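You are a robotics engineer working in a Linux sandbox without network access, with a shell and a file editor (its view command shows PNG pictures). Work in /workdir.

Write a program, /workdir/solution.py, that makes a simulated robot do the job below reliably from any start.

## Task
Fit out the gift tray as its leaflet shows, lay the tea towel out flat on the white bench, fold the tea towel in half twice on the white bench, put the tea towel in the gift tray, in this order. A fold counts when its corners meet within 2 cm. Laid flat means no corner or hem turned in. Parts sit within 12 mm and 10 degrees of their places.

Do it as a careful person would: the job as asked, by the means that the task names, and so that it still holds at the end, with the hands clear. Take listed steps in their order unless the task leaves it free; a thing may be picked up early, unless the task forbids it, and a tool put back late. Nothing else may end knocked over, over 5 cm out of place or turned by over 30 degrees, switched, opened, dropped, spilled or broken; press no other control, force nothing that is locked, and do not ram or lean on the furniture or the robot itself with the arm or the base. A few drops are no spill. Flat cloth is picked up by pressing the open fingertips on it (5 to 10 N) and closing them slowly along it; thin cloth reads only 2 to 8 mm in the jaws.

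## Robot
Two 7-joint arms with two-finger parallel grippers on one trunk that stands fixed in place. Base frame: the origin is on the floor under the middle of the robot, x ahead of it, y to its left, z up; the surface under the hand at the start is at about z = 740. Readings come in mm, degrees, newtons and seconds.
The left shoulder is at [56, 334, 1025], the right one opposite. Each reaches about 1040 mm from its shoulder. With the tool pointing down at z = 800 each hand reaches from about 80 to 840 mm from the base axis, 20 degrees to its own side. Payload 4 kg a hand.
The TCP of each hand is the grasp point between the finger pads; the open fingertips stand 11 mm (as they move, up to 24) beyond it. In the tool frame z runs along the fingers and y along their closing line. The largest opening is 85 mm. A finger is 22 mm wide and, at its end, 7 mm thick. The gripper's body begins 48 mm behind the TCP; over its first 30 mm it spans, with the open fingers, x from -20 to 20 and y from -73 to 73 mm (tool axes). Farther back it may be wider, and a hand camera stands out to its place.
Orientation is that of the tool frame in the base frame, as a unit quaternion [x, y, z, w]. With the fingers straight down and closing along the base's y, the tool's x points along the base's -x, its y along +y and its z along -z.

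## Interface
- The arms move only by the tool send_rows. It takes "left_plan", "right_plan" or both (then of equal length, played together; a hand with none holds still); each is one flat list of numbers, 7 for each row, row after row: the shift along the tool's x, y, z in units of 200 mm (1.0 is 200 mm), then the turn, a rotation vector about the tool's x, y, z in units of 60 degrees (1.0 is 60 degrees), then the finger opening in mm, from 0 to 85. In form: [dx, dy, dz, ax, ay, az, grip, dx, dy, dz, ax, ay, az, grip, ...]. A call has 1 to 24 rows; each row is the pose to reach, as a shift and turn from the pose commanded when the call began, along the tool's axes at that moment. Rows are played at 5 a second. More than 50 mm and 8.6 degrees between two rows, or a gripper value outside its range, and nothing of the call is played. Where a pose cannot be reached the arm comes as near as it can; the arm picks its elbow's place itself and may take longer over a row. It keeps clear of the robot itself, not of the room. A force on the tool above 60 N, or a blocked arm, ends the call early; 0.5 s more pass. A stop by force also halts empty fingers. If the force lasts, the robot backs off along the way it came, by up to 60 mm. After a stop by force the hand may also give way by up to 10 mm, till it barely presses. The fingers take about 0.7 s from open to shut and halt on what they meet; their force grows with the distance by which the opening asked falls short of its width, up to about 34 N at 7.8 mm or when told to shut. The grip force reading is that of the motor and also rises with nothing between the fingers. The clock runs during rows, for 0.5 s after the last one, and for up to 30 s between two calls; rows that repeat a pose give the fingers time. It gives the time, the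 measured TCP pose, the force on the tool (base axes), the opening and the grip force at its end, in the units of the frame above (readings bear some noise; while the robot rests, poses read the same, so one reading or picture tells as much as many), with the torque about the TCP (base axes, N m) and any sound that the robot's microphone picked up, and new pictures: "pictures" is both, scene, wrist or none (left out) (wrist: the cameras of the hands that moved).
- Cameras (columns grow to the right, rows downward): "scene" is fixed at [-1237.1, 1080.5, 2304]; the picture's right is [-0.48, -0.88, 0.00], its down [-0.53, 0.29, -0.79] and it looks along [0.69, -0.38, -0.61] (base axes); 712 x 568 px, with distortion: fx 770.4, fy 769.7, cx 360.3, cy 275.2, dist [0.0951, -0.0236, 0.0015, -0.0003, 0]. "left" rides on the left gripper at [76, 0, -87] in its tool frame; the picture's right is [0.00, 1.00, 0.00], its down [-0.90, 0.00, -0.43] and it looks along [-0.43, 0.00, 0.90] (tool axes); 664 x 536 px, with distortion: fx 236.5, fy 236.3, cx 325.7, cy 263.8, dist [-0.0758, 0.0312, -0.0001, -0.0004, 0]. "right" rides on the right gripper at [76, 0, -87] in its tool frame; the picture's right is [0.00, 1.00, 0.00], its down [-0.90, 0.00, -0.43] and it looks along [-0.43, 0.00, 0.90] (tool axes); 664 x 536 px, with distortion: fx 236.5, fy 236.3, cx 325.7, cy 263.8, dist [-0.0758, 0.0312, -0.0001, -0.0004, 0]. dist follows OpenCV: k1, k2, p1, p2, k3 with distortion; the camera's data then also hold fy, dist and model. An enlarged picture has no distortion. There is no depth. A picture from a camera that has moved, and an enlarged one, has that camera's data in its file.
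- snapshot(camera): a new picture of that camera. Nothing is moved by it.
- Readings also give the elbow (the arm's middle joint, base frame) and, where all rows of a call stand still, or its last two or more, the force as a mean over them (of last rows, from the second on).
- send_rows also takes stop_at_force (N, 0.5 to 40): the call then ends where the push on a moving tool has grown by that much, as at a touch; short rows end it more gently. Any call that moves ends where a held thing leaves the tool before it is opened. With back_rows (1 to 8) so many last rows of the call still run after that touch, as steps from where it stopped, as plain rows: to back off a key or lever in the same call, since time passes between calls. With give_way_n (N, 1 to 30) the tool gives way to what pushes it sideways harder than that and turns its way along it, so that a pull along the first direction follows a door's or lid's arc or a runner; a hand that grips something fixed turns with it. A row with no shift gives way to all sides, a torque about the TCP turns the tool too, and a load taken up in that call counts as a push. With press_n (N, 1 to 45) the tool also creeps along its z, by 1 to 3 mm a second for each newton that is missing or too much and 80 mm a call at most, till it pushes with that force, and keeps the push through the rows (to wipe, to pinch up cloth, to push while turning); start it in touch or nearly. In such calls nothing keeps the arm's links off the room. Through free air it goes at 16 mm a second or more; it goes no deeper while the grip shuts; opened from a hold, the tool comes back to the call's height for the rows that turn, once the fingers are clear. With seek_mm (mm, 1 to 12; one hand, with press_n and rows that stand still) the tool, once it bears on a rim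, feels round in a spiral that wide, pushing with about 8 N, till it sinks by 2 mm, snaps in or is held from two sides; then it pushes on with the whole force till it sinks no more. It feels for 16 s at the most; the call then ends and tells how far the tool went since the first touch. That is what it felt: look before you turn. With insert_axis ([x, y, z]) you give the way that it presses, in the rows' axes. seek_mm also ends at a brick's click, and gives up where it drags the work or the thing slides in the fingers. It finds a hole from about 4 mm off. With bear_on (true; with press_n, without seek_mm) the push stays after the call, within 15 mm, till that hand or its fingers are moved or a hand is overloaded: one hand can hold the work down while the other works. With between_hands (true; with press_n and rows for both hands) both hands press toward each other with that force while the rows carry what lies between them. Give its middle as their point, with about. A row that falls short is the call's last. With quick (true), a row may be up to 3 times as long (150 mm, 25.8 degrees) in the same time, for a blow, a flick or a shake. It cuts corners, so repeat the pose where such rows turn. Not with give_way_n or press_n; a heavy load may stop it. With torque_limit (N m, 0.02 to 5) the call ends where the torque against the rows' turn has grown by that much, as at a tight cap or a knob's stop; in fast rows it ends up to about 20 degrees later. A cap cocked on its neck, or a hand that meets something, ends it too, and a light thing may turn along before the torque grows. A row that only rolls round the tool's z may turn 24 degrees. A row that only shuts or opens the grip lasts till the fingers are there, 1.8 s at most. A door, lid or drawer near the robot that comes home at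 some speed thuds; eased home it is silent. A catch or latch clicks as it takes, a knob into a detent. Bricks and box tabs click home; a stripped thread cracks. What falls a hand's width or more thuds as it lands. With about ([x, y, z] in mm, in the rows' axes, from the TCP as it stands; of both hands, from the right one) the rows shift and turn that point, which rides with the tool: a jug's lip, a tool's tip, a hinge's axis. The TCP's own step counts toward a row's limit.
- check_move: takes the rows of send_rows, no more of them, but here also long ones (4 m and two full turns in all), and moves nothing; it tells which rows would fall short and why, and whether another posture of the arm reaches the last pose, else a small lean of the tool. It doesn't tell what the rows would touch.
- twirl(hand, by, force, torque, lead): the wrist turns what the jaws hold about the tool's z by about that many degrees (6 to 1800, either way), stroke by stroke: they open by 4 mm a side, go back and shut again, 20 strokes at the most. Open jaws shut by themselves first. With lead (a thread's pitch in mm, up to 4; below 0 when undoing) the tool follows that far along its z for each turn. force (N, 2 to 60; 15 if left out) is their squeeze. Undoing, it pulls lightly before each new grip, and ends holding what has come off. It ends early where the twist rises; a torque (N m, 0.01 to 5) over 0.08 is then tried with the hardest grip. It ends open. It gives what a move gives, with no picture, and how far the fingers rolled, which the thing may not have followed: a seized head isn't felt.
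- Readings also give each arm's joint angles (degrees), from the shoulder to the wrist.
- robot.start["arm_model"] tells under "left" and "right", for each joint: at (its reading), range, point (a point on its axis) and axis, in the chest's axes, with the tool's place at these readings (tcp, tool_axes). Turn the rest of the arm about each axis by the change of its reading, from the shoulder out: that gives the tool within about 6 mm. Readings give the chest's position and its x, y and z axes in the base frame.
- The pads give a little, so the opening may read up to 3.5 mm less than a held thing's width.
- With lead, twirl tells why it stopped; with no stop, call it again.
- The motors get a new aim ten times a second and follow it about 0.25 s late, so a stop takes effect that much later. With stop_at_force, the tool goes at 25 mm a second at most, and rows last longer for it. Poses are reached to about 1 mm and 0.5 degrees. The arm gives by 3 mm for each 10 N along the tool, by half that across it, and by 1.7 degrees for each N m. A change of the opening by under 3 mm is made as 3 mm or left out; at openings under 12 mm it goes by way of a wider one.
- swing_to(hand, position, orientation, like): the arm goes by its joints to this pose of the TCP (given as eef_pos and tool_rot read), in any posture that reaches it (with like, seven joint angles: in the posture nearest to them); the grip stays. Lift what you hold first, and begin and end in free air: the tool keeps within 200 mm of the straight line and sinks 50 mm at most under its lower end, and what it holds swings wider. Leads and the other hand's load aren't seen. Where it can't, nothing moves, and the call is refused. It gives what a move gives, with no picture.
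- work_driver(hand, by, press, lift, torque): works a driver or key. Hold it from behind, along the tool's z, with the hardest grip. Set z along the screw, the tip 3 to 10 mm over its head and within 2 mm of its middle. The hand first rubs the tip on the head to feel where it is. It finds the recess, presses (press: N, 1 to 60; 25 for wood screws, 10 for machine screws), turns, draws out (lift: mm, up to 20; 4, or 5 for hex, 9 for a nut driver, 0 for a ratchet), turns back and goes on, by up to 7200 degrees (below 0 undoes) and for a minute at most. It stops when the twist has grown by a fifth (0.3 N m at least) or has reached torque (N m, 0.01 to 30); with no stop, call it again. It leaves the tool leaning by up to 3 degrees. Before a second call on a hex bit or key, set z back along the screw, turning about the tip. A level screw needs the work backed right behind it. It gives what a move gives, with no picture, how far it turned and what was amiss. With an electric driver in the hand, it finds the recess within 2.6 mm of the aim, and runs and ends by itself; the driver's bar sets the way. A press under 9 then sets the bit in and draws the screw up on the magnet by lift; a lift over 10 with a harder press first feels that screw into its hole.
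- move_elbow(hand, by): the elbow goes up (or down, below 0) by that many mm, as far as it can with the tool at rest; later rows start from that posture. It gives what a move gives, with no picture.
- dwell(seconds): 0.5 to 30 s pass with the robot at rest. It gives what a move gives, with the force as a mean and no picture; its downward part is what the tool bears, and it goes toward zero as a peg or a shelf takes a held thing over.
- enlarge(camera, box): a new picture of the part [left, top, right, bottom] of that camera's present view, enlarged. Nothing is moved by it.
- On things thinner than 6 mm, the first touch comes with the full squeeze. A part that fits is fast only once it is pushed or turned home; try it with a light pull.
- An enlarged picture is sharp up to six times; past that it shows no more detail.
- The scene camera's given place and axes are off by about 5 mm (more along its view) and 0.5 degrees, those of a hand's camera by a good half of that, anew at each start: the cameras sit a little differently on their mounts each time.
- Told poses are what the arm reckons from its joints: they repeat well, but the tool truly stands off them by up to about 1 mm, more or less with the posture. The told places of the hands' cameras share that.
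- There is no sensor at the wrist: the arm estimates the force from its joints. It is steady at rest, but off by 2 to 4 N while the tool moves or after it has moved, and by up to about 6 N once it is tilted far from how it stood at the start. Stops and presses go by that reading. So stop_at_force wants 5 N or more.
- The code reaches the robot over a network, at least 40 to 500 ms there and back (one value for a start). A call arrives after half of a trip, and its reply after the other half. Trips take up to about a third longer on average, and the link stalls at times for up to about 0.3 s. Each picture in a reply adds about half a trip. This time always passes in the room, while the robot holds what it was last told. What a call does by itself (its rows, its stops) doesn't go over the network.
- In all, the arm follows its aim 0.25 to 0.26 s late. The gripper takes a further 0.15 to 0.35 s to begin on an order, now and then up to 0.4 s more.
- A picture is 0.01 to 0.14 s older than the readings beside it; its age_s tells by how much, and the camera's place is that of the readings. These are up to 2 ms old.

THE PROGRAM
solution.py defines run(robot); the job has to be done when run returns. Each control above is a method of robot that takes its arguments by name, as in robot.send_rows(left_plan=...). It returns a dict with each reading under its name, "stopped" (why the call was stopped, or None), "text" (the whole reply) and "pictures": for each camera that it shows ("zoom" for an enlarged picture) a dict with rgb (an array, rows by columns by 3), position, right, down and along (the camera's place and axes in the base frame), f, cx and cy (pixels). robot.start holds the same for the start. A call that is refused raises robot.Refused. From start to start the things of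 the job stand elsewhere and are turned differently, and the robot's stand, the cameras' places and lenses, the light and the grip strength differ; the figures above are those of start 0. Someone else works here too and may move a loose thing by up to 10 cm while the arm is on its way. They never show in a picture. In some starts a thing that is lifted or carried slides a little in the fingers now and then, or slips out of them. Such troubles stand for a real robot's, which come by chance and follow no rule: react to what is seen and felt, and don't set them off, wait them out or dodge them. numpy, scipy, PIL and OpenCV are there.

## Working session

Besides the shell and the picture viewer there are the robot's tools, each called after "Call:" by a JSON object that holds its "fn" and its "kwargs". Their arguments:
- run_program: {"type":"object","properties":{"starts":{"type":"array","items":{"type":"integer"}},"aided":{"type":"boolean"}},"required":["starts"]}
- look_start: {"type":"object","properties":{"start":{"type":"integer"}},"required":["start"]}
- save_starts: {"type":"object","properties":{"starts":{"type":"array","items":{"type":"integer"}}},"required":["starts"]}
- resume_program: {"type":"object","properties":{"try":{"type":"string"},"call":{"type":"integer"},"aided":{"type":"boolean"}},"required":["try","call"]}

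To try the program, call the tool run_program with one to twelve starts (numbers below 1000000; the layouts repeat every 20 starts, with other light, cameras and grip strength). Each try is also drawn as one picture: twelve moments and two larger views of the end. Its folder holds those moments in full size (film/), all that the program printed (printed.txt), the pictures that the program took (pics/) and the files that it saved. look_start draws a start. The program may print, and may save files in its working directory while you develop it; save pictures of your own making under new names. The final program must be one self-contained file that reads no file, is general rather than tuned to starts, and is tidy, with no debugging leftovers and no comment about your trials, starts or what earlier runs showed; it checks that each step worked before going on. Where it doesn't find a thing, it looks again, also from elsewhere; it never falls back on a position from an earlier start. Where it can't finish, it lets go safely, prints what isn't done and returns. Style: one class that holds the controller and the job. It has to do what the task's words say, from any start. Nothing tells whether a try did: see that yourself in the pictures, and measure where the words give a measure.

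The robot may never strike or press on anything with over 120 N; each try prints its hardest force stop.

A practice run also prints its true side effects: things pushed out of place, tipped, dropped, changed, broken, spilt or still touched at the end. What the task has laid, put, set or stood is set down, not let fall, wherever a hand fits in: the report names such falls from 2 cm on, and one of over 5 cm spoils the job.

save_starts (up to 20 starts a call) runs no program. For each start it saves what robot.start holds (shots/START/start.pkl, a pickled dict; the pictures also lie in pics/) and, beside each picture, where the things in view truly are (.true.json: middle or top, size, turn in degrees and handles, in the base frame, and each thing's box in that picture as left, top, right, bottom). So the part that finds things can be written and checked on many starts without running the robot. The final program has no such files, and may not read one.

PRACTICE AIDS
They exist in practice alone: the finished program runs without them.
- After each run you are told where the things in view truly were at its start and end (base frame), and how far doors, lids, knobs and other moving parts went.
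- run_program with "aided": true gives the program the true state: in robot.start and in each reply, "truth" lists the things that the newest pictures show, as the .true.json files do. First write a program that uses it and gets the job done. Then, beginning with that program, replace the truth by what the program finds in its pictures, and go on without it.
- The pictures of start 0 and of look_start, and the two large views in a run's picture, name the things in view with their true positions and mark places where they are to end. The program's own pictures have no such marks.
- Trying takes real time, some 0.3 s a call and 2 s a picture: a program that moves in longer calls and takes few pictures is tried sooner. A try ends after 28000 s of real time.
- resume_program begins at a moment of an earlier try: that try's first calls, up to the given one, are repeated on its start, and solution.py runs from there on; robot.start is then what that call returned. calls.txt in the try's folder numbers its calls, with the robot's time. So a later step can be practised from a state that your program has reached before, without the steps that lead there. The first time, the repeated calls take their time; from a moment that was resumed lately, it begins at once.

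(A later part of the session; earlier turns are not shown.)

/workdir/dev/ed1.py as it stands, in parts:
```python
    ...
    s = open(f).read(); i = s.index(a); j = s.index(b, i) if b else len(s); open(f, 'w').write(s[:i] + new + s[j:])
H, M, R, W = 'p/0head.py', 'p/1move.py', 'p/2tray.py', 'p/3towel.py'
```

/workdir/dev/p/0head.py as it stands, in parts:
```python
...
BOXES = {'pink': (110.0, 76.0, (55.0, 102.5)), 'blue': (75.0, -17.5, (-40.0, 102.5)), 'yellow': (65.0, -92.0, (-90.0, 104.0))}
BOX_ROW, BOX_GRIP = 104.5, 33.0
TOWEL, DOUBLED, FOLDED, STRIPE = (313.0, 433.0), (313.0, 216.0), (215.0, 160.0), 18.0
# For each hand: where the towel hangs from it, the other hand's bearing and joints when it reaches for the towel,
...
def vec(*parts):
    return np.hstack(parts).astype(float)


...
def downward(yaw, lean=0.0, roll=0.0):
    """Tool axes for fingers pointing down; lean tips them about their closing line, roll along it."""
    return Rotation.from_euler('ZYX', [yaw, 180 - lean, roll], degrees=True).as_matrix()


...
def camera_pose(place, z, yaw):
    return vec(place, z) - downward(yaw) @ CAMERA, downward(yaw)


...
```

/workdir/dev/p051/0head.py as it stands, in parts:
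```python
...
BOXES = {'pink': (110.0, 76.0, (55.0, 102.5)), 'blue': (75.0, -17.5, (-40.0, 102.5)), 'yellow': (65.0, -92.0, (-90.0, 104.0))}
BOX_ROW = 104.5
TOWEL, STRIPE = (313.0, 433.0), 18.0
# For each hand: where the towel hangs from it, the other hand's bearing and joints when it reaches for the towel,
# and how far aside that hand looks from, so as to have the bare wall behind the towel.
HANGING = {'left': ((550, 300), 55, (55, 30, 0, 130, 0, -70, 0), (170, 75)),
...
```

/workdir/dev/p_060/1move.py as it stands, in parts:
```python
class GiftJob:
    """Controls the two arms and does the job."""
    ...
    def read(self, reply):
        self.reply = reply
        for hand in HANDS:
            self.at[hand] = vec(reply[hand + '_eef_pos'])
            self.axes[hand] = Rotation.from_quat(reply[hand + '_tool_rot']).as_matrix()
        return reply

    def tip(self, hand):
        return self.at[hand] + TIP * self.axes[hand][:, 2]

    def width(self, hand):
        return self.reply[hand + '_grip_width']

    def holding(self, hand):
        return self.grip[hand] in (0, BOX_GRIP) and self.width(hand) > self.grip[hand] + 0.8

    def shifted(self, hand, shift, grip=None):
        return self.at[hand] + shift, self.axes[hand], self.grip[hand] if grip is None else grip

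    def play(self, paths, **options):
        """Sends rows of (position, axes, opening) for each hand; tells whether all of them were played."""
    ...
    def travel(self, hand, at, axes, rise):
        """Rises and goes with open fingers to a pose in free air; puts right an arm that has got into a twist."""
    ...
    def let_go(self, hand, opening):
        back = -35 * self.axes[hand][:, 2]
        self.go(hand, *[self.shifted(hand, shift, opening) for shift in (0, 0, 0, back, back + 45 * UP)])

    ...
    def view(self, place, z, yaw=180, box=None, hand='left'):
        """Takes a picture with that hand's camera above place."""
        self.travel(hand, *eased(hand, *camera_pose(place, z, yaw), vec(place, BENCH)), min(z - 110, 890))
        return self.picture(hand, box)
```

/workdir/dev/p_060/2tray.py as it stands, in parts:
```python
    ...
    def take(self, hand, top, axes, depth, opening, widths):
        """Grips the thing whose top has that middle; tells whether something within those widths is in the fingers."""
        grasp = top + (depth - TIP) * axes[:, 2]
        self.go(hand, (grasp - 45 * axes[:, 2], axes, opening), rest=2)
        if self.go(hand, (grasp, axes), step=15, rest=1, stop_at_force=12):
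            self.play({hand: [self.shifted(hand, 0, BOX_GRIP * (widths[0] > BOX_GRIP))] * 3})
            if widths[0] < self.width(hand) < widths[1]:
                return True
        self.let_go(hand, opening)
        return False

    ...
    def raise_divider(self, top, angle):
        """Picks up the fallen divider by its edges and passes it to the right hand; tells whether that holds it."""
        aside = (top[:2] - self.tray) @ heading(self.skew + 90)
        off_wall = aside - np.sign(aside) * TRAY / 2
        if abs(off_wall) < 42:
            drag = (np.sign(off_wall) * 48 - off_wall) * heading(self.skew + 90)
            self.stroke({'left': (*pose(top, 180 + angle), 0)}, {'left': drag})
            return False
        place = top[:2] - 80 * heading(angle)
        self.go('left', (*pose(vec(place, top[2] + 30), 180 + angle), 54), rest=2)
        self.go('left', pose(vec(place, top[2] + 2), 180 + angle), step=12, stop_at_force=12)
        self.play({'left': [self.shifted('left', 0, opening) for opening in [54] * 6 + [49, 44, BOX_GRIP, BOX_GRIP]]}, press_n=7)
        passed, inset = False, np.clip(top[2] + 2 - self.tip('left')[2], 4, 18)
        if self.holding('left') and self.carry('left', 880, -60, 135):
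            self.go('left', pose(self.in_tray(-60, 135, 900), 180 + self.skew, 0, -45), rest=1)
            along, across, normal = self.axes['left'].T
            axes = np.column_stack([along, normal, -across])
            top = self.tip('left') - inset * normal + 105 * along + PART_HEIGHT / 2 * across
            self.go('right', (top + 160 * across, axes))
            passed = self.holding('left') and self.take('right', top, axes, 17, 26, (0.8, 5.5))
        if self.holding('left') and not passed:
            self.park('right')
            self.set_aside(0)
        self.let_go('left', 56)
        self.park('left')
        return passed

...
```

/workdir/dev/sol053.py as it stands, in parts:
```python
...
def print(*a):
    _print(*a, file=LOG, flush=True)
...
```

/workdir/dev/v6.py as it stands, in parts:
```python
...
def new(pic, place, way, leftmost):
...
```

```bash
cd /workdir/dev; cat p/*.py > ../solution.py; cd ../runs; for s in 201 208 209; do echo == $s; tail -32 062_start$s/calls.txt | tr '\n' ';' | sed 's/ s send_rows//g'; echo; ls 062_start$s/pics/*.png | tail -8 | tr '\n' ' '; done; sed -n 255,346p ../dev/p/3towel.py
```

```text
== 201
1117 2822.2;1118 2824.5;1119 2833.7;1120 2835.7;1121 2836.8;1122 2838.6;1123 2839.8;1124 2841.1;1125 2844.6;1126 2847.0 s dwell;1127 2851.0;1128 2852.4;1129 2855.8 s move_elbow;1130 2858.0;1131 2861.6;1132 2864.1;1133 2864.4 s enlarge;1134 2867.5;1135 2867.8 s enlarge;1136 2872.3;1137 2874.6;1138 2882.6;1139 2885.4;1140 2888.2 s move_elbow;1141 2894.0;1142 2896.6;1143 2900.9;1144 2905.7;1145 2909.5;1146 2911.6;1147 2913.0;1148 2917.1;
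062_start201/pics/923_right.png 062_start201/pics/925_right.png 062_start201/pics/936_left.png 062_start201/pics/939_left.png 062_start201/pics/941_left.png 062_start201/pics/960_zoom.png 062_start201/pics/975_zoom.png 062_start201/pics/992_zoom.png == 208
1158 2681.8;1159 2681.9 s enlarge;1160 2686.7;1161 2689.2;1162 2697.6;1163 2699.8;1164 2705.2;1165 2706.2;1166 2709.6;1167 2711.6 s dwell;1168 2715.2;1169 2716.8;1170 2718.2;1171 2719.3;1172 2721.9;1173 2722.0 s enlarge;1174 2724.3;1175 2726.2;1176 2727.0;1177 2730.0;1178 2731.2;1179 2732.1;1180 2733.9;1181 2737.3;1182 2742.8;1183 2744.4;1184 2746.8;1185 2748.8;1186 2750.9;1187 2751.0 s enlarge;1188 2753.5;1189 2758.4;
062_start208/pics/956_right.png 062_start208/pics/959_right.png 062_start208/pics/961_right.png 062_start208/pics/971_left.png 062_start208/pics/973_left.png 062_start208/pics/978_left.png 062_start208/pics/980_left.png 062_start208/pics/996_zoom.png == 209
1076 2828.2;1077 2828.6 s enlarge;1078 2833.1;1079 2835.4;1080 2844.0;1081 2846.1;1082 2851.8;1083 2853.2;1084 2857.4;1085 2859.7 s dwell;1086 2863.8;1087 2865.6;1088 2867.3;1089 2868.8;1090 2871.8;1091 2872.2 s enlarge;1092 2875.1;1093 2877.2;1094 2878.3;1095 2881.6;1096 2883.2;1097 2884.4;1098 2886.6;1099 2890.9;1100 2896.6;1101 2898.4;1102 2901.1;1103 2904.3;1104 2906.7;1105 2907.1 s enlarge;1106 2910.8;1107 2915.5;
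062_start209/pics/917_right.png 062_start209/pics/919_right.png 062_start209/pics/930_left.png 062_start209/pics/933_left.png 062_start209/pics/935_left.png 062_start209/pics/953_zoom.png 062_start209/pics/975_zoom.png 062_start209/pics/992_zoom.png                 continue
            eyes, points, asides = eyes[-1:] + [pic['position']], points[-1:] + [point], asides[::-1]
            if len(points) == 2 and np.linalg.norm(crossing(eyes, points)[:2] - place) < 150:
                return crossing(eyes, points)
        raise Stuck("the hanging tea towel's lowest corner wasn't seen")

    def take_lowest(self, holder, height):
        """Lets the towel hang from one hand and grips its lowest corner with the other; tells how far down that was."""
        hand, (place, way, joints, _) = OTHER[holder], HANGING[holder]
        self.go(hand, self.abreast(hand, 270), (*self.abreast(hand, 270), 85))
        self.swing(hand, *level(vec(place, 1090), way, 200), joints)
        hang = pose(vec(place, height), 180 + bearing(place - SHOULDER[holder][:2]) - 90 * SIDE[holder], 0, 75 * SIDE[holder])
        if holder == 'left':
            self.go(holder, hang)
        else:
            self.swing(holder, *hang, (49, 15, 0, 50, 0, 40, 90))
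        self.settle()
        for _ in range(3):
            corner = self.lowest_point(holder) + 20 * UP
            self.go(hand, level(corner - 45 * UP, way, 60), level(corner - 25 * UP, way, 10), level(corner, way, -4), step=25, rest=1)
            self.play({hand: [self.shifted(hand, 0, 0)] * 5})
            if self.holding(hand):
                length = np.linalg.norm(self.at['left'] - self.at['right'])
                self.move({hand: [self.abreast(hand, np.clip(length / 2 - 5, 90, 140))] for hand in HANDS})
                return length
            self.go(hand, self.shifted(hand, -40 * (UP + self.axes[hand][:, 2]), 85))
        raise Stuck("the hanging tea towel's lowest corner wasn't gripped")

    def take_diagonal(self):
        """Goes hand after hand to the lowest corner till the hands hold opposite corners; tells how far these are apart."""
        holder = 'left'
        for count in range(5):
            length = self.take_lowest(holder, HIGHEST if count else 1450)
            if not self.holding(OTHER[holder]):
                break
            if length > 470 - 8 * count and self.holding(holder):
                return length
            self.play({holder: [self.shifted(holder, 0, 48)] * 4})
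            holder = OTHER[holder]
        raise Stuck("opposite corners of the tea towel weren't found")

    def take_hem(self, span):
        """Lays the towel down doubled along its diagonal and gets hold of both ends of the long hem that lies on top."""
        far, self.yaw = min(370, self.depth(200), self.depth(370)) - 5, dict(FACING)
        self.draw_pair([(far, 310)], 35 + span / 2, span - 10, rest=2)
        span = self.stretch(500)
        self.draw_pair([(far, 268), (far - 60, 235), (90, 60)], 35 + span / 2, span, step=28)
        self.hold({'left': [(70, 35 + span, 40, FACING['left'])], 'right': [(70, 35, 14, FACING['right'])]})
        self.release('right')
        cloth, stripes, _ = self.look('right', leaflet=True)
        if sum(extent(stripe) ** 2 * np.sign(np.subtract(*ends(stripe))[0]) for stripe in stripes[:4]) < 0:
            self.pinch_corners({'right': outermost(cloth, stripes, -30)})
            return
        self.pinch_corners({'right': outermost(cloth, stripes, -100)})
        self.release('left')
        cloth = cloth[cloth[:, 1] < self.side + self.board]
        self.pinch_corners({'left': outermost(cloth[cloth[:, 0] >= min(self.edge + 135, cloth[:, 0].max())], stripes, 30)})

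    # Laying the towel out

    def lay_by_hem(self, way):
        """Lets the towel hang from its held hem and lays it down, away from the robot (way 1) or toward it (-1)."""
        room, middle = min(self.depth(0), self.depth(TOWEL[1]), 365), min(self.board + 19, 500) / 2
        turn = 90 - self.line()[2]
        lifts = {hand: (*self.over(hand)[:2], 70, self.yaw[hand]) for hand in HANDS}
        for hand in HANDS:
            if self.yaw[hand] != FACING[hand]:
                askew = wrapped(self.yaw[hand] + turn + 5 * way * SIDE[hand], 0, 180)
                self.yaw[hand] += turn - askew * (abs(askew) < 55)
        start, span = -16 if way > 0 else room - 5, min(self.apart() - 5, 395)
        self.hold({hand: [lifts[hand], (170, middle + SIDE[hand] * span / 2, 375, self.yaw[hand])] for hand in HANDS}, rest=2)
        span = self.stretch(420)
        self.draw_pair([(start, 338)], middle, span, step=28)
        self.settle()
        if way < 0:
            end, path = 50, [(start, 310), (start - 70, 265), (85, 60)]
        else:
            # The free hem goes down past the bench's edge, so that it is drawn up onto the bench and can't turn in.
            end = min(room - 6, 335) - STRIPE
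            path = [(start, 255), (start + 70, 240), (end - 35, 60)]
        self.draw_pair(path, middle, span, step=28)
        self.set_down({hand: vec(end, middle + SIDE[hand] * span / 2) for hand in HANDS}, way)

    def set_down(self, places, way):
        """Sets the held hem down backward and inward, so that its corners trail out, and drags it on to the places."""
        self.hold({hand: [(*(place - (14 * way, 0)), 45, self.yaw[hand])] for hand, place in places.items()}, step=28)
        poses = {hand: self.touching(hand, self.spot(*place)[:2] - (0, 9 * SIDE[hand]), [self.yaw[hand]], 40) for hand, place in places.items()}
        if all(poses.values()) and self.move({hand: [(at - 3 * axes[:, 2] - (28 * way, 17 * SIDE[hand], 0), axes)]
                                              for hand, (at, axes, _) in poses.items()}, step=12):
            self.play({hand: [self.shifted(hand, share * vec(28 * way, 43 * SIDE[hand], 0), opening) for share, opening in zip(
                (0, 0, 0, 0.15, 0.32, 0.5, 0.68, 0.85, 1, 1), (0, 0, 14, 28, 42, 42, 42, 42, 42, 42))] for hand in HANDS}, press_n=4)
        self.release(*HANDS)
```

```bash
cd /workdir/dev; cat > e1.py <<'EOF'
from ed1 import *
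import re
def rep(f, a, b):
    s = open(f).read(); assert s.count(a) == 1, (f, a, s.count(a)); open(f, 'w').write(s.replace(a, b))
rep('p/0head.py', "BOX_ROW, BOX_GRIP = 104.5, 33.0\n", "BOX_ROW = 104.5\n# Openings that hold a box by its width or its height without crushing it, and the divider by its edges.\nBOX_GRIPS, EDGE_GRIP = (44.0, 35.0), 33.0\n")
rep('p/1move.py', "in (0, BOX_GRIP) and", "in (0, EDGE_GRIP, *BOX_GRIPS) and")
rep('p/2tray.py', "[49, 44, BOX_GRIP, BOX_GRIP]", "[49, 44, EDGE_GRIP, EDGE_GRIP]")
rep('p/2tray.py', """            self.play({hand: [self.shifted(hand, 0, BOX_GRIP * (widths[0] > BOX_GRIP))] * 3})
            if widths[0] < self.width(hand) < widths[1]:
                return True
""", """            for grip in BOX_GRIPS if widths[0] > EDGE_GRIP else (0,):
                self.play({hand: [self.shifted(hand, 0, grip)] * 4})
                if self.holding(hand):
                    break
            if self.holding(hand) and widths[0] < self.width(hand) < widths[1]:
                return True
""")
EOF
python3 e1.py; grep -n BOX_GRIP p/*.py
cat > /tmp/dbg.py <<'EOF'

def run(robot):
    job = GiftJob(robot)
    job.tray = vec(380, -130)
    def st(tag):
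        r = job.reply
        print(tag, 'w', r['left_grip_width'], 'g', r['left_grasp_force'], 'F', r['left_wrist_force'], 'tip', job.tip('left').round(1), r['stopped'])
    for middle in (vec(395, 589, 783), vec(346, 561, 783.5)):
        job.view(middle[:2], 960) if 0 else job.travel('left', *camera_pose(middle[:2], 960, 180), 850)
        print(job.take('left', middle, downward(180), 13, 62, (46, 53))); st('take')
    for g in (42, 39, 36, 33, 33):
        job.play({'left': [job.shifted('left', 0, g)] * 4}); st(f'grip {g}')
    job.let_go('left', 62)
EOF
cat p/0head.py p/1move.py p/2tray.py p/3towel.py /tmp/dbg.py > ../solution.py
cd ../runs; python3 -c "
from PIL import Image
import glob,re
W=Image.new('RGB',(2000,1290))
for r,s in enumerate((201,208,209)):
    fs=sorted(glob.glob(f'062_start{s}/pics/*_zoom.png'),key=lambda f:int(re.findall(r'(\d+)_zoom',f)[0]))[-4:]
    print(fs)
    for i,f in enumerate(fs):
        im=Image.open(f); im.thumbnail((500,430)); W.paste(im,(i*500,r*430))
W.save('/tmp/a.png')
"
```

```text
p/0head.py:31:BOX_GRIPS, EDGE_GRIP = (44.0, 35.0), 33.0
p/1move.py:32:        return self.grip[hand] in (0, EDGE_GRIP, *BOX_GRIPS) and self.width(hand) > self.grip[hand] + 0.8
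p/2tray.py:76:            for grip in BOX_GRIPS if widths[0] > EDGE_GRIP else (0,):
['062_start201/pics/1181_zoom.png', '062_start201/pics/1188_zoom.png', '062_start201/pics/1205_zoom.png', '062_start201/pics/1207_zoom.png']
['062_start208/pics/1232_zoom.png', '062_start208/pics/1234_zoom.png', '062_start208/pics/1248_zoom.png', '062_start208/pics/1263_zoom.png']
['062_start209/pics/1153_zoom.png', '062_start209/pics/1155_zoom.png', '062_start209/pics/1169_zoom.png', '062_start209/pics/1183_zoom.png']
```

Call:
{"fn": "resume_program", "kwargs": {"try": "062_start206", "call": 89}}

```text
start 206: the program ran to its end; ended at 243 s after 16 calls; force stops 0; side effects: none; picture: runs/064_start206/film.png
truly, at the start (base frame, mm): purple card divider middle [385.0, 515.0, 767.0], turned -90.0 degrees; pink notelet box middle [256.0, 636.0, 766.0], turned 66.0 degrees; blue seal box middle [500.0, 592.0, 767.0], turned -90.0 degrees; yellow peg box middle [397.0, 592.0, 767.0], turned -90.0 degrees; tea towel middle [479.0, 262.0, 760.0], its own corners [[459.0, 340.0, 741.0], [364.0, 233.0, 741.0], [579.0, 193.0, 757.0], [516.0, 361.0, 741.0]], 24% lying open; white bench top [580.0, 180.0, 740.0], turned -90.0 degrees; gift tray top [380.0, -162.0, 744.0], turned -90.0 degrees; gift tray middle [380.0, -130.0, 755.0], turned -90.0 degrees; gift set leaflet middle [681.0, 163.0, 873.0], turned -74.0 degrees; gift parts board middle [385.0, 560.0, 748.0], turned -90.0 degrees
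truly, at the end (base frame, mm): purple card divider middle [387.0, -60.0, 765.0], turned -91.0 degrees; pink notelet box middle [462.0, -25.0, 765.0], turned 90.0 degrees; blue seal box middle [369.0, -25.0, 765.0], turned -91.0 degrees; yellow peg box middle [348.0, 561.0, 767.0], turned -90.0 degrees; tea towel middle [479.0, 262.0, 760.0], its own corners [[459.0, 340.0, 741.0], [364.0, 233.0, 741.0], [579.0, 193.0, 757.0], [516.0, 361.0, 741.0]], 24% lying open; white bench top [580.0, 180.0, 740.0], turned -90.0 degrees; gift tray top [386.0, -162.0, 744.0], turned -91.0 degrees; gift parts board middle [385.0, 560.0, 748.0], turned -90.0 degrees; gift tray middle [386.0, -130.0, 755.0], turned -91.0 degrees
False
take w 62.5 g 0.0 F [1.9, -0.1, 0.5] tip [395.  588.6 850. ] None
True
take w 49.1 g 21.3 F [0.4, -1.3, 3.9] tip [346.6 561.4 771.3] None
grip 42 w 49.1 g 26.5 F [0.3, -1.2, 3.9] tip [346.6 561.5 771.3] None
grip 39 w 47.5 g 36.9 F [0.3, -1.1, 4.6] tip [346.6 561.6 771.6] None
grip 36 w 47.5 g 36.8 F [0.4, -1.1, 4.5] tip [346.7 561.6 771.6] None
grip 33 w 47.5 g 36.8 F [0.4, -1.1, 4.6] tip [346.7 561.6 771.6] None
grip 33 w 47.5 g 36.6 F [0.5, -1.1, 4.5] tip [346.7 561.6 771.6] None
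```

View /tmp/a.png

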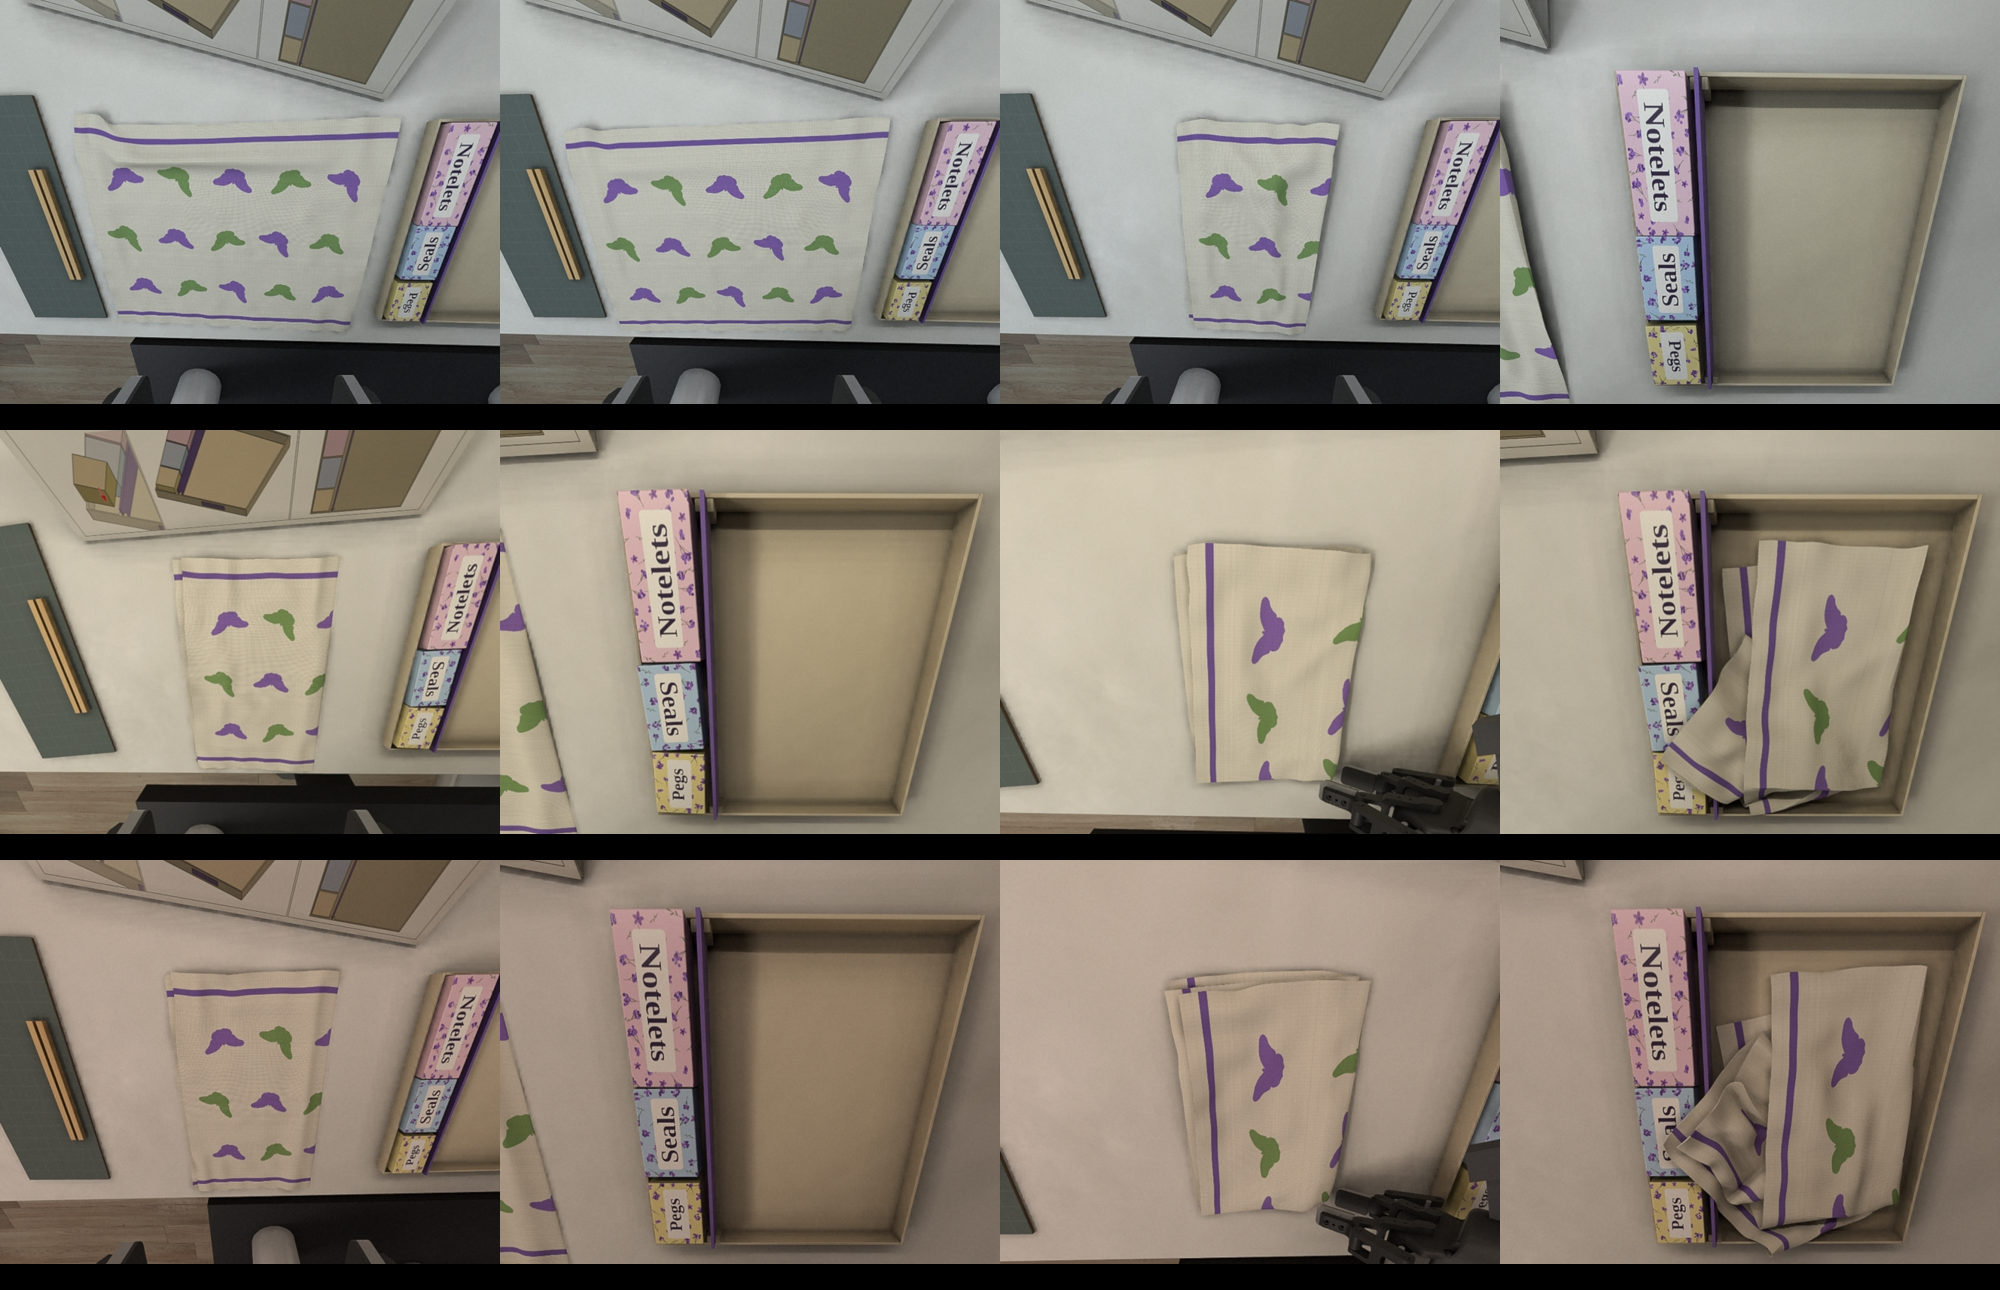

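```bash
cd /workdir/dev; cat p/*.py > ../solution.py; cd ../runs; for s in 200 201 202 203 204 205 207 208 209 210 211; do echo "$s: $(tail -1 062_start$s/calls.txt) :: $(cat 062_start$s/printed.txt | cut -c1-75 | tr '\n' '|')"; done; ls -d 06[01]_* 05[89]_*; grep -h -i "scoop\|thin" 06[01]_*/log.txt | head -60
```

```text
200: 247 574.8 s enlarge :: 
201: 1148 2917.1 s send_rows :: At 771 s, the tea towel was lost on the way; trying again.|At 1387 s, the twice folded tea towel's corners don't meet (51 mm); trying |At 1978 s, the twice folded tea towel's corners don't meet (52 mm); trying |At 2075 s, the hanging tea towel's lowest corner wasn't seen; trying again.|At 2476 s, the tea towel was lost on the way; trying again.|Stopped: the tea towel was lost on the way. Not done: fold it in half twice|
202: 399 842.5 s enlarge :: At 405 s, the tea towel was lost on the way; trying again.|
203: 262 591.4 s enlarge :: 
204: 244 558.4 s enlarge :: 
205: 252 515.9 s enlarge :: 
207: 295 647.0 s enlarge :: 
208: 1189 2758.4 s send_rows :: At 394 s, the tea towel was lost on the way; trying again.|At 952 s, the tea towel wasn't pinched up; trying again.|At 1138 s, the tea towel wasn't pinched up; trying again.|At 1246 s, opposite corners of the tea towel weren't found; trying again.|At 1721 s, the twice folded tea towel's corners don't meet (71 mm); trying |At 2061 s, the tea towel's corners have come apart in the gift tray (29 mm)|At 2286 s, the tea towel was lost on the way; trying again.|At 2348 s, the hanging tea towel's lowest corner wasn't seen; trying again.|Stopped: the tea towel doesn't lie flat in the gift tray. Not done: put it |
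209: 1107 2915.5 s send_rows :: At 603 s, the tea towel lies out of reach; trying again.|At 1126 s, the hanging tea towel's lowest corner wasn't gripped; trying aga|At 1530 s, the twice folded tea towel's corners don't meet (51 mm); trying |At 2026 s, the twice folded tea towel's corners don't meet (40 mm); trying |Stopped: the tea towel doesn't lie flat in the gift tray. Not done: put it |
210: 262 593.6 s enlarge :: 
211: 701 1505.7 s enlarge :: At 332 s, the hanging tea towel's lowest corner wasn't gripped; trying agai|At 810 s, the hanging tea towel's lowest corner wasn't gripped; trying agai|
058_start100
058_start101
058_start102
058_start103
058_start105
058_start108
058_start109
058_start111
058_start113
058_start115
058_start116
058_start118
059_start120
059_start121
059_start122
059_start123
059_start124
059_start125
059_start126
059_start127
059_start129
059_start130
059_start135
059_start136
060_start142
060_start148
060_start149
060_start151
060_start152
060_start153
060_start154
060_start155
060_start156
060_start157
060_start158
060_start159
061_start160
061_start161
061_start162
061_start163
061_start164
061_start165
061_start166
061_start167
061_start168
061_start170
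061_start172
061_start177
   #645 stopped: in row 6 (right hand): the held thing left the tool
   #61 stopped: in row 10 (left hand): the held thing left the tool
   #75 stopped: in row 16 (left hand): the held thing left the tool
   #148 stopped: in row 1 (left hand): the held thing left the tool
   #366 stopped: in row 6 (right hand): the held thing left the tool
   #666 stopped: in row 6 (right hand): the held thing left the tool
   #426 stopped: in row 7 (left hand): the held thing left the tool
   #525 stopped: in row 4 (right hand): the held thing left the tool
   #809 stopped: in row 3 (left hand): the held thing left the tool
   refused swing_to it found no way there; nothing moved
   #775 stopped: in row 4 (right hand): the held thing left the tool
   #415 stopped: in row 7 (left hand): the held thing left the tool
   #580 stopped: in row 4 (right hand): the held thing left the tool
   #99 stopped: in row 21 (left hand): the held thing left the tool
   #116 stopped: in row 11 (left hand): the held thing left the tool
   #769 stopped: in row 6 (left hand): the held thing left the tool
   refused swing_to it found no way there; nothing moved
   #440 stopped: in row 2 (right hand): the held thing left the tool
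   #434 stopped: in row 6 (right hand): the held thing left the tool
   #704 stopped: in row 6 (right hand): the held thing left the tool
   #795 stopped: in row 6 (right hand): the held thing left the tool
   #272 stopped: in row 4 (right hand): the held thing left the tool
   refused swing_to it found no way there; nothing moved
   #159 stopped: in row 5 (left hand): the held thing left the tool
   #192 stopped: in row 5 (left hand): the held thing left the tool
```

```bash
cd /workdir/runs; grep -n -i -A7 "check_folded\|folded seen\|scoop\|regrip" 061_start160/log.txt | cut -c1-260 | head -50; echo; tail -22 061_start161/log.txt | cut -c1-260; grep -n "scoop\|put_away" ../dev/g10.py ../dev/fbase.py
```

```text
31:      REGRIP ('left', 'right') w 4.1 4.1 z 7.3 7.5 F [-3,5,10] [0,1,3] worst 9 stack [[3,9],[1,11],[3,5]] z [1,1,1,4] top 21
32-      LIFTED w 4.1 4.1 worst 31 stack [[4,1],[2,3],[2,30]] z [84,80,84,92] top 250
33-STOWED #161 t442 worst 16 stack [[5,13],[3,16],[2,16]] z [5,5,5,7] top 27 seen 3 excess [2,2] jut [0,1]
34-DONE t442
35-#161 t442 !! once more
36-#169   pinch l [187,-160] y269 l0 z1 w4.4>4.1
37-#188 t506  low l z1293 err [22,84,7] [12,-46,-256]
38-#191   grab L246 w2.0

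      stretch 282 -> 323
#265 t608 lookl [247,371] a-5 ['330/98', '370/58'] n[97,92] m8 | 0.64 [[162,137,5],[255,419,1],[82,444,7],[70,110,6]] [296,334,95,174,317,360]
#269   pinch l [45,411] y172 l19 z3 w3.2>3.2
#279 t648  low l z1450 err [-5,-6,9] [0,-53,-438]
#282   grab L418 w2.4
#291 t679  low r z1525 err [2,-1,1] [34,-5,-470]
#294   grab L458 w1.6
#303 t715  low l z1524 err [-9,6,17] [-17,-56,-503]
#306   grab L474 w2.4
      stretch 466 -> 499
      [div [385 513 767] y-90 t5]
#319 t749 lookr [203,480] a6 ['199/229', '145/283']  m4 | 0.39 [[74,42,1],[32,273,1],[65,541,61],[248,191,1]] [234,399,229,276,502,231]
#323   pinch r [216,216] y209 l0 z-2 w3.2>3.2
      LAY -1
      stretch 345 -> 354
#335 t788 lookl [247,418] a-1 ['327/101', '418/10'] n[108,70] m10 | 0.67 [[176,54,2],[244,427,1],[80,437,13],[71,19,19]] [379,418,111,164,395,443]
#339   pinch l [64,394] y189 l14 z2 w4.0>3.2 r [59,58] y159 l1 z-2 w4.0>3.6
      LAY -1
      stretch 332 -> 333
#352 t831 lookl [237,411] a0 ['345/83', '401/27'] n[145,73] m9 | 0.69 [[226,44,1],[197,458,1],[69,450,5],[58,51,30]] [415,399,170,128,435,431]
#356   pinch l [219,79] y187 l0 z-1 w6.0>4.4
TIME UP
../dev/g10.py:34:    def scoop(self):
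../dev/g10.py:35:        super().scoop(); self.picture('left'); self.picture('right')
```

```bash
cd /workdir/runs; for d in 06[01]_*; do grep -h -A3 "REGRIP" $d/log.txt | grep -v "^--" | grep "REGRIP\|STOWED\|!!" | sed "s/^ */$d /" | cut -c1-150; done; cat ../dev/g10.py; python3 - <<'EOF'
import re,glob
# scoop retries in 062: count of send_rows between check zoom and the next zoom
for s in (200,202,203,204,205,207,210,211,208,209):
    L=[l.split() for l in open(f'062_start{s}/calls.txt')]
    idx=[i for i,l in enumerate(L) if l[-1]=='enlarge']
    a,b=idx[-2],idx[-1]
    print(s,[round(float(L[i][1])-float(L[i-1][1]),1) for i in range(a+1,b+1)])
EOF
```

```text
060_start142 REGRIP w 5.2 2.8
060_start142 STOWED #247 t565 worst 39 stack [[-4,9],[0,10],[14,-27]] z [5,5,6,9] top 28 excess [9,7] lack [-17,31]
060_start142 #247 t565 !! the folded tea towel's corners don't meet
060_start142 REGRIP w 3.5 3.5
060_start142 STOWED #399 t952 worst 16 stack [[-1,13],[-1,14],[-6,2]] z [6,5,6,16] top 24 excess [2,5] lack [-1,11]
060_start148 REGRIP w 3.6 4.1
060_start148 STOWED #311 t636 worst 17 stack [[-1,12],[0,13],[-6,14]] z [5,5,6,14] top 22 excess [1,3] lack [-1,3]
060_start149 REGRIP w 3.9 2.3
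060_start149 STOWED #266 t600 worst 19 stack [[0,9],[2,11],[-5,9]] z [5,6,8,21] top 21 excess [1,2] lack [0,2]
060_start149 REGRIP w 3.1 3.9
060_start149 STOWED #541 t1276 worst 18 stack [[-5,17],[-10,19],[-3,10]] z [5,9,12,14] top 25 excess [2,6] lack [-3,10]
060_start151 REGRIP w 3.7 2.8
060_start151 STOWED #248 t548 worst 23 stack [[4,0],[3,1],[8,-22]] z [5,7,8,10] top 27 excess [3,3] lack [-14,14]
060_start151 #248 t548 !! the folded tea towel's corners don't meet
060_start151 REGRIP w 4.4 3.7
060_start151 STOWED #634 t1468 worst 12 stack [[3,3],[2,7],[-7,5]] z [5,11,13,14] top 18 excess [2,1] lack [-1,4]
060_start152 REGRIP w 4.5 3.5
060_start152 STOWED #249 t511 worst 9 stack [[-1,9],[-3,9],[-5,6]] z [6,5,7,10] top 20 excess [1,2] lack [1,4]
060_start152 REGRIP w 5.2 4.0
060_start152 STOWED #599 t1322 worst 8 stack [[1,5],[-2,9],[-2,3]] z [5,6,8,13] top 20 excess [1,0] lack [0,5]
060_start153 REGRIP w 4.4 4.4
060_start153 STOWED #275 t669 worst 12 stack [[8,4],[5,4],[5,0]] z [5,6,9,16] top 27 excess [1,-1] lack [-1,5]
060_start153 REGRIP w 3.9 3.1
060_start153 STOWED #450 t1106 worst 18 stack [[4,8],[-13,4],[-2,11]] z [5,11,8,20] top 22 excess [2,0] lack [-2,1]
060_start156 REGRIP w 3.6 3.1
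060_start156 STOWED #367 t831 worst 13 stack [[-3,12],[-1,13],[-3,5]] z [6,10,12,13] top 23 excess [0,2] lack [0,6]
060_start157 REGRIP w 2.9 2.9
060_start157 STOWED #277 t651 worst 23 stack [[-10,21],[-6,22],[-7,13]] z [5,6,8,12] top 25 excess [3,5] lack [-1,9]
060_start158 REGRIP w 3.2 3.5
060_start158 STOWED #294 t658 worst 18 stack [[-2,18],[-5,19],[0,9]] z [5,5,8,8] top 23 excess [1,4] lack [-3,9]
060_start158 REGRIP w 1.6 3.2
060_start158 STOWED #661 t1442 worst 124 stack [[-38,20],[-35,22],[53,-49]] z [32,54,56,5] top 59 REFUSED
060_start158 #661 t1442 !! the tea towel doesn't lie flat in the gift tray
060_start159 REGRIP w 3.2 2.3
060_start159 STOWED #270 t615 worst 38 stack [[-12,21],[14,-8],[15,-22]] z [5,5,6,10] top 26 excess [12,15] lack [-7,35]
060_start159 #270 t615 !! the folded tea towel's corners don't meet
060_start159 REGRIP w 2.3 0.0
060_start159 #527 t1242 !! the tea towel was lost on the way
061_start160 REGRIP ('left', 'right') w 4.1 4.1 z 7.3 7.5 F [-3,5,10] [0,1,3] worst 9 stack [[3,9],[1,11],[3,5]] z [1,1,1,4] top 21
061_start160 STOWED #161 t442 worst 16 stack [[5,13],[3,16],[2,16]] z [5,5,5,7] top 27 seen 3 excess [2,2] jut [0,1]
061_start161 REGRIP ('left', 'right') w 8.4 3.2 z 7.0 7.3 F [-1,1,4] [0,6,11] worst 20 stack [[5,8],[-1,12],[5,-8]] z [1,2,3,4] top 21
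061_start161 STOWED #190 t434 worst 20 stack [[3,6],[-5,22],[6,15]] z [5,6,5,18] top 35 seen 4 excess [3,4] jut [-1,2]
061_start162 REGRIP ('left', 'right') w 4.7 4.0 z 6.5 6.8 F [0,1,5] [0,2,5] worst 25 stack [[4,11],[-1,14],[8,-9]] z [1,1,1,7] top 17
061_start162 STOWED #205 t484 worst 25 stack [[-1,22],[-2,25],[6,2]] z [5,5,5,11] top 27 seen 21 excess [4,11] jut [-10,19]
061_start162 REGRIP ('left', 'right') w 4.0 4.0 z 6.7 7.5 F [0,2,7] [1,3,5] worst 12 stack [[5,11],[1,16],[-1,7]] z [1,1,6,10] top 20
061_start162 STOWED #369 t872 worst 27 stack [[0,27],[-3,29],[-6,26]] z [5,5,9,12] top 33 seen 4 excess [3,4] jut [0,2]
061_start163 REGRIP ('left', 'right') w 5.2 3.1 z 8.7 7.0 F [-2,2,9] [0,5,6] worst 12 stack [[-3,12],[-3,13],[-3,3]] z [1,1,3,7] top 23
061_start163 STOWED #361 t917 worst 25 stack [[-8,24],[-5,27],[-5,23]] z [5,6,8,13] top 26 seen 5 excess [5,3] jut [2,1]
061_start164 REGRIP ('left', 'right') w 4.8 3.6 z 6.6 6.4 F [-1,0,4] [0,2,1] worst 30 stack [[18,13],[22,15],[27,-14]] z [1,1,2,4] top 27
061_start164 #159 t373 !! the tea towel was lost on the way
061_start165 REGRIP ('left', 'right') w 4.3 4.3 z 7.4 7.2 F [0,-1,3] [-2,0,4] worst 11 stack [[2,7],[-5,12],[-9,2]] z [1,2,2,6] top 20
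061_start165 STOWED #157 t408 worst 29 stack [[0,17],[-11,23],[-19,22]] z [5,5,6,8] top 25 seen 7 excess [6,2] jut [-1,2]
061_start167 REGRIP ('left', 'right') w 4.1 1.7 z 6.6 5.6 F [1,1,5] [1,0,4] worst 11 stack [[3,9],[-3,12],[-10,3]] z [1,2,3,6] top 24
061_start167 REGRIP ['right'] w 4.1 3.1 z 6.6 6.7 F [1,1,4] [0,1,5] worst 11 stack [[3,9],[-4,13],[-10,4]] z [1,2,3,6] top 26
061_start167 STOWED #171 t439 worst 34 stack [[-1,29],[-12,32],[-18,29]] z [5,5,7,8] top 28 seen 9 excess [8,6] jut [-1,2]
061_start168 REGRIP ('left', 'right') w 11.6 2.7 z 10.1 6.3 F [-4,4,11] [2,2,5] worst 27 stack [[4,9],[5,10],[7,-15]] z [1,1,8,20] top 21
061_start168 REGRIP ['right'] w 11.6 3.2 z 10.1 6.5 F [-4,4,11] [2,2,6] worst 27 stack [[4,9],[5,10],[7,-15]] z [1,1,9,21] top 22
061_start168 STOWED #241 t622 worst 27 stack [[4,5],[9,6],[11,-17]] z [5,5,11,24] top 24 seen 26 excess [1,18] jut [-5,26]
061_start168 #241 t622 !! the tea towel's corners have come apart in the gift tray
061_start170 REGRIP ('left', 'right') w 3.9 3.1 z 8.5 7.2 F [-2,3,6] [1,2,6] worst 14 stack [[10,7],[4,11],[5,-3]] z [2,6,7,9] top 16
061_start170 STOWED #207 t550 worst 15 stack [[3,15],[3,17],[1,5]] z [5,6,7,10] top 20 seen 9 excess [2,6] jut [-1,9]
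061_start177 REGRIP ('left', 'right') w 4.0 3.6 z 6.9 7.0 F [-3,2,6] [-2,2,3] worst 21 stack [[9,6],[5,7],[13,-13]] z [1,1,8,6] top 21
061_start177 STOWED #209 t501 worst 28 stack [[10,6],[9,6],[20,-19]] z [5,5,13,6] top 25 seen 26 excess [7,4] jut [-11,23]
LIMIT = 1650
SEEN = [None]
_spread = corner_spread
def corner_spread(cloth, stripes):
    s = _spread(cloth, stripes); long = [p for p in stripes if extent(p) > 185]
    SEEN[0] = 'seen %.0f' % s + (' excess ' + ints(oblong(cloth)[1] - FOLDED) if len(cloth) else '') + (' jut ' + ints(overhang(cloth, min(long, key=lambda p: p[:, 1].mean())).clip(-99, 99)) if long else '')
    return min(s, 14) if s < 26 else s
class X(T):
    def recover(self, e): self.note(e); self.put_down()
    def fit_out(self): pass
    def divider_shows(self, pic): return True
    def offs(self, order, n=2):
        c = self.tc(); return ' '.join(ints(c[a, :n] - c[b, :n]) for a, b in order)
    def worst(self, order=None):
        c = self.tc(); return max(np.linalg.norm(c[a] - c[b]) for a, b in order or self.one + self.two)
    def stack(self):
        c = self.tc(); return 'worst %d stack %s z %s top %d' % (self.worst(), ints(c[self.layers[1:], :2] - c[self.layers[0], :2]), ints(c[self.layers, 2]), self.true('tea towel')['top_z'] - 740)
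    def spread(self):
        hems, marks = super().spread(); corners = np.array([ends(hem) for hem in hems]); c = self.tc()
        k = [[np.argmin(np.linalg.norm(c[:, :2] + self.spot(0, 0)[:2] - p, axis=1)) for p in row] for row in corners]
        self.one = [(k[0][1], k[0][0]), (k[1][1], k[1][0])]; self.two = [(k[1][0], k[0][0]), (k[1][1], k[0][1])]
        self.layers = [k[0][0], k[0][1], k[1][1], k[1][0]]
        print('FLAT t%d foot' % self.robot.t, self.foot * (100, 1), self.true('tea towel')['lies_open'])
        return hems, marks
    def doubled(self):
        try: return super().doubled()
        finally: print('FOLD1 t%d' % self.robot.t, 'true', self.offs(self.one))
    def pinch_doubled(self, cloth):
        super().pinch_doubled(cloth); self.picture('left'); print('#%d TRIAL' % self.robot.calls, 'w %.1f r %.1f' % (self.width('left'), self.width('right')))
    def check_folded(self):
        at = self.at['left']
        try: super().check_folded()
        finally: print('FOLD2 #%d t%d' % (self.robot.calls, self.robot.t), self.stack(), SEEN[0], ints(self.at['left'] - at), self.joints('left'))
    def scoop(self):
        super().scoop(); self.picture('left'); self.picture('right')
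        print("      REGRIP", 'w %.1f %.1f' % (self.width('left'), self.width('right')), 'z %.1f %.1f' % (self.over('left')[2], self.over('right')[2]), 'F', ints(self.reply['left_wrist_force']), ints(self.reply['right_wrist_force']), self.stack())
    def carry_line(self, way):
        super().carry_line(way)
        if way[-1][3] == 236: self.robot.tag = 'lifted'; self.robot.snapshot(camera='left'); print('      LIFTED w %.1f %.1f' % (self.width('left'), self.width('right')), self.stack())
    def check_stowed(self):
        try: super().check_stowed()
        finally: print('STOWED #%d t%d' % (self.robot.calls, self.robot.t), self.stack(), SEEN[0])
    def fold_and_stow(self):
        super().fold_and_stow(); print('DONE t%d' % self.robot.t)
        if time.time() - T0 < LIMIT - 650: self.done = 3; raise Stuck('once more')
def run(robot):
    j = X(robot)
    try: j.work()
    except SystemExit: pass
    except Exception:
        import traceback; print(traceback.format_exc()[-1500:])
200 [2.6, 2.2, 1.0, 3.2, 1.4, 1.2, 2.1, 3.9, 5.7, 1.8, 2.8, 2.4, 2.5, 0.3]
202 [2.3, 1.9, 0.8, 2.9, 1.2, 0.9, 1.8, 3.3, 5.4, 1.5, 2.4, 2.5, 2.3, 0.0]
203 [2.6, 2.1, 0.9, 2.9, 1.4, 1.1, 2.1, 3.7, 5.5, 1.7, 2.5, 2.9, 2.5, 0.1]
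204 [2.5, 2.1, 0.9, 3.4, 1.3, 1.1, 2.0, 3.9, 5.5, 1.8, 2.5, 2.4, 2.5, 0.2]
205 [2.3, 1.8, 0.8, 3.0, 1.2, 0.9, 1.8, 3.8, 5.5, 1.6, 2.5, 2.2, 2.2, 0.1]
207 [2.4, 2.1, 0.9, 3.1, 1.3, 1.1, 1.9, 3.5, 5.6, 1.7, 2.5, 2.3, 2.3, 0.2]
210 [2.3, 1.9, 0.8, 3.1, 1.2, 1.1, 1.8, 3.8, 2.8, 5.4, 1.6, 2.5, 2.4, 12.1, 1.0, 2.4, 0.1]
211 [2.5, 2.0, 0.7, 2.9, 1.2, 0.9, 1.8, 3.3, 5.4, 1.6, 2.6, 2.2, 2.1, 0.1]
208 [2.3, 1.9, 0.8, 3.0, 1.2, 0.9, 1.8, 3.4, 5.5, 1.6, 2.4, 2.0, 2.1, 0.1]
209 [2.9, 2.1, 1.1, 3.3, 1.6, 1.2, 2.2, 4.3, 5.7, 1.8, 2.7, 3.2, 2.4, 0.4]
```

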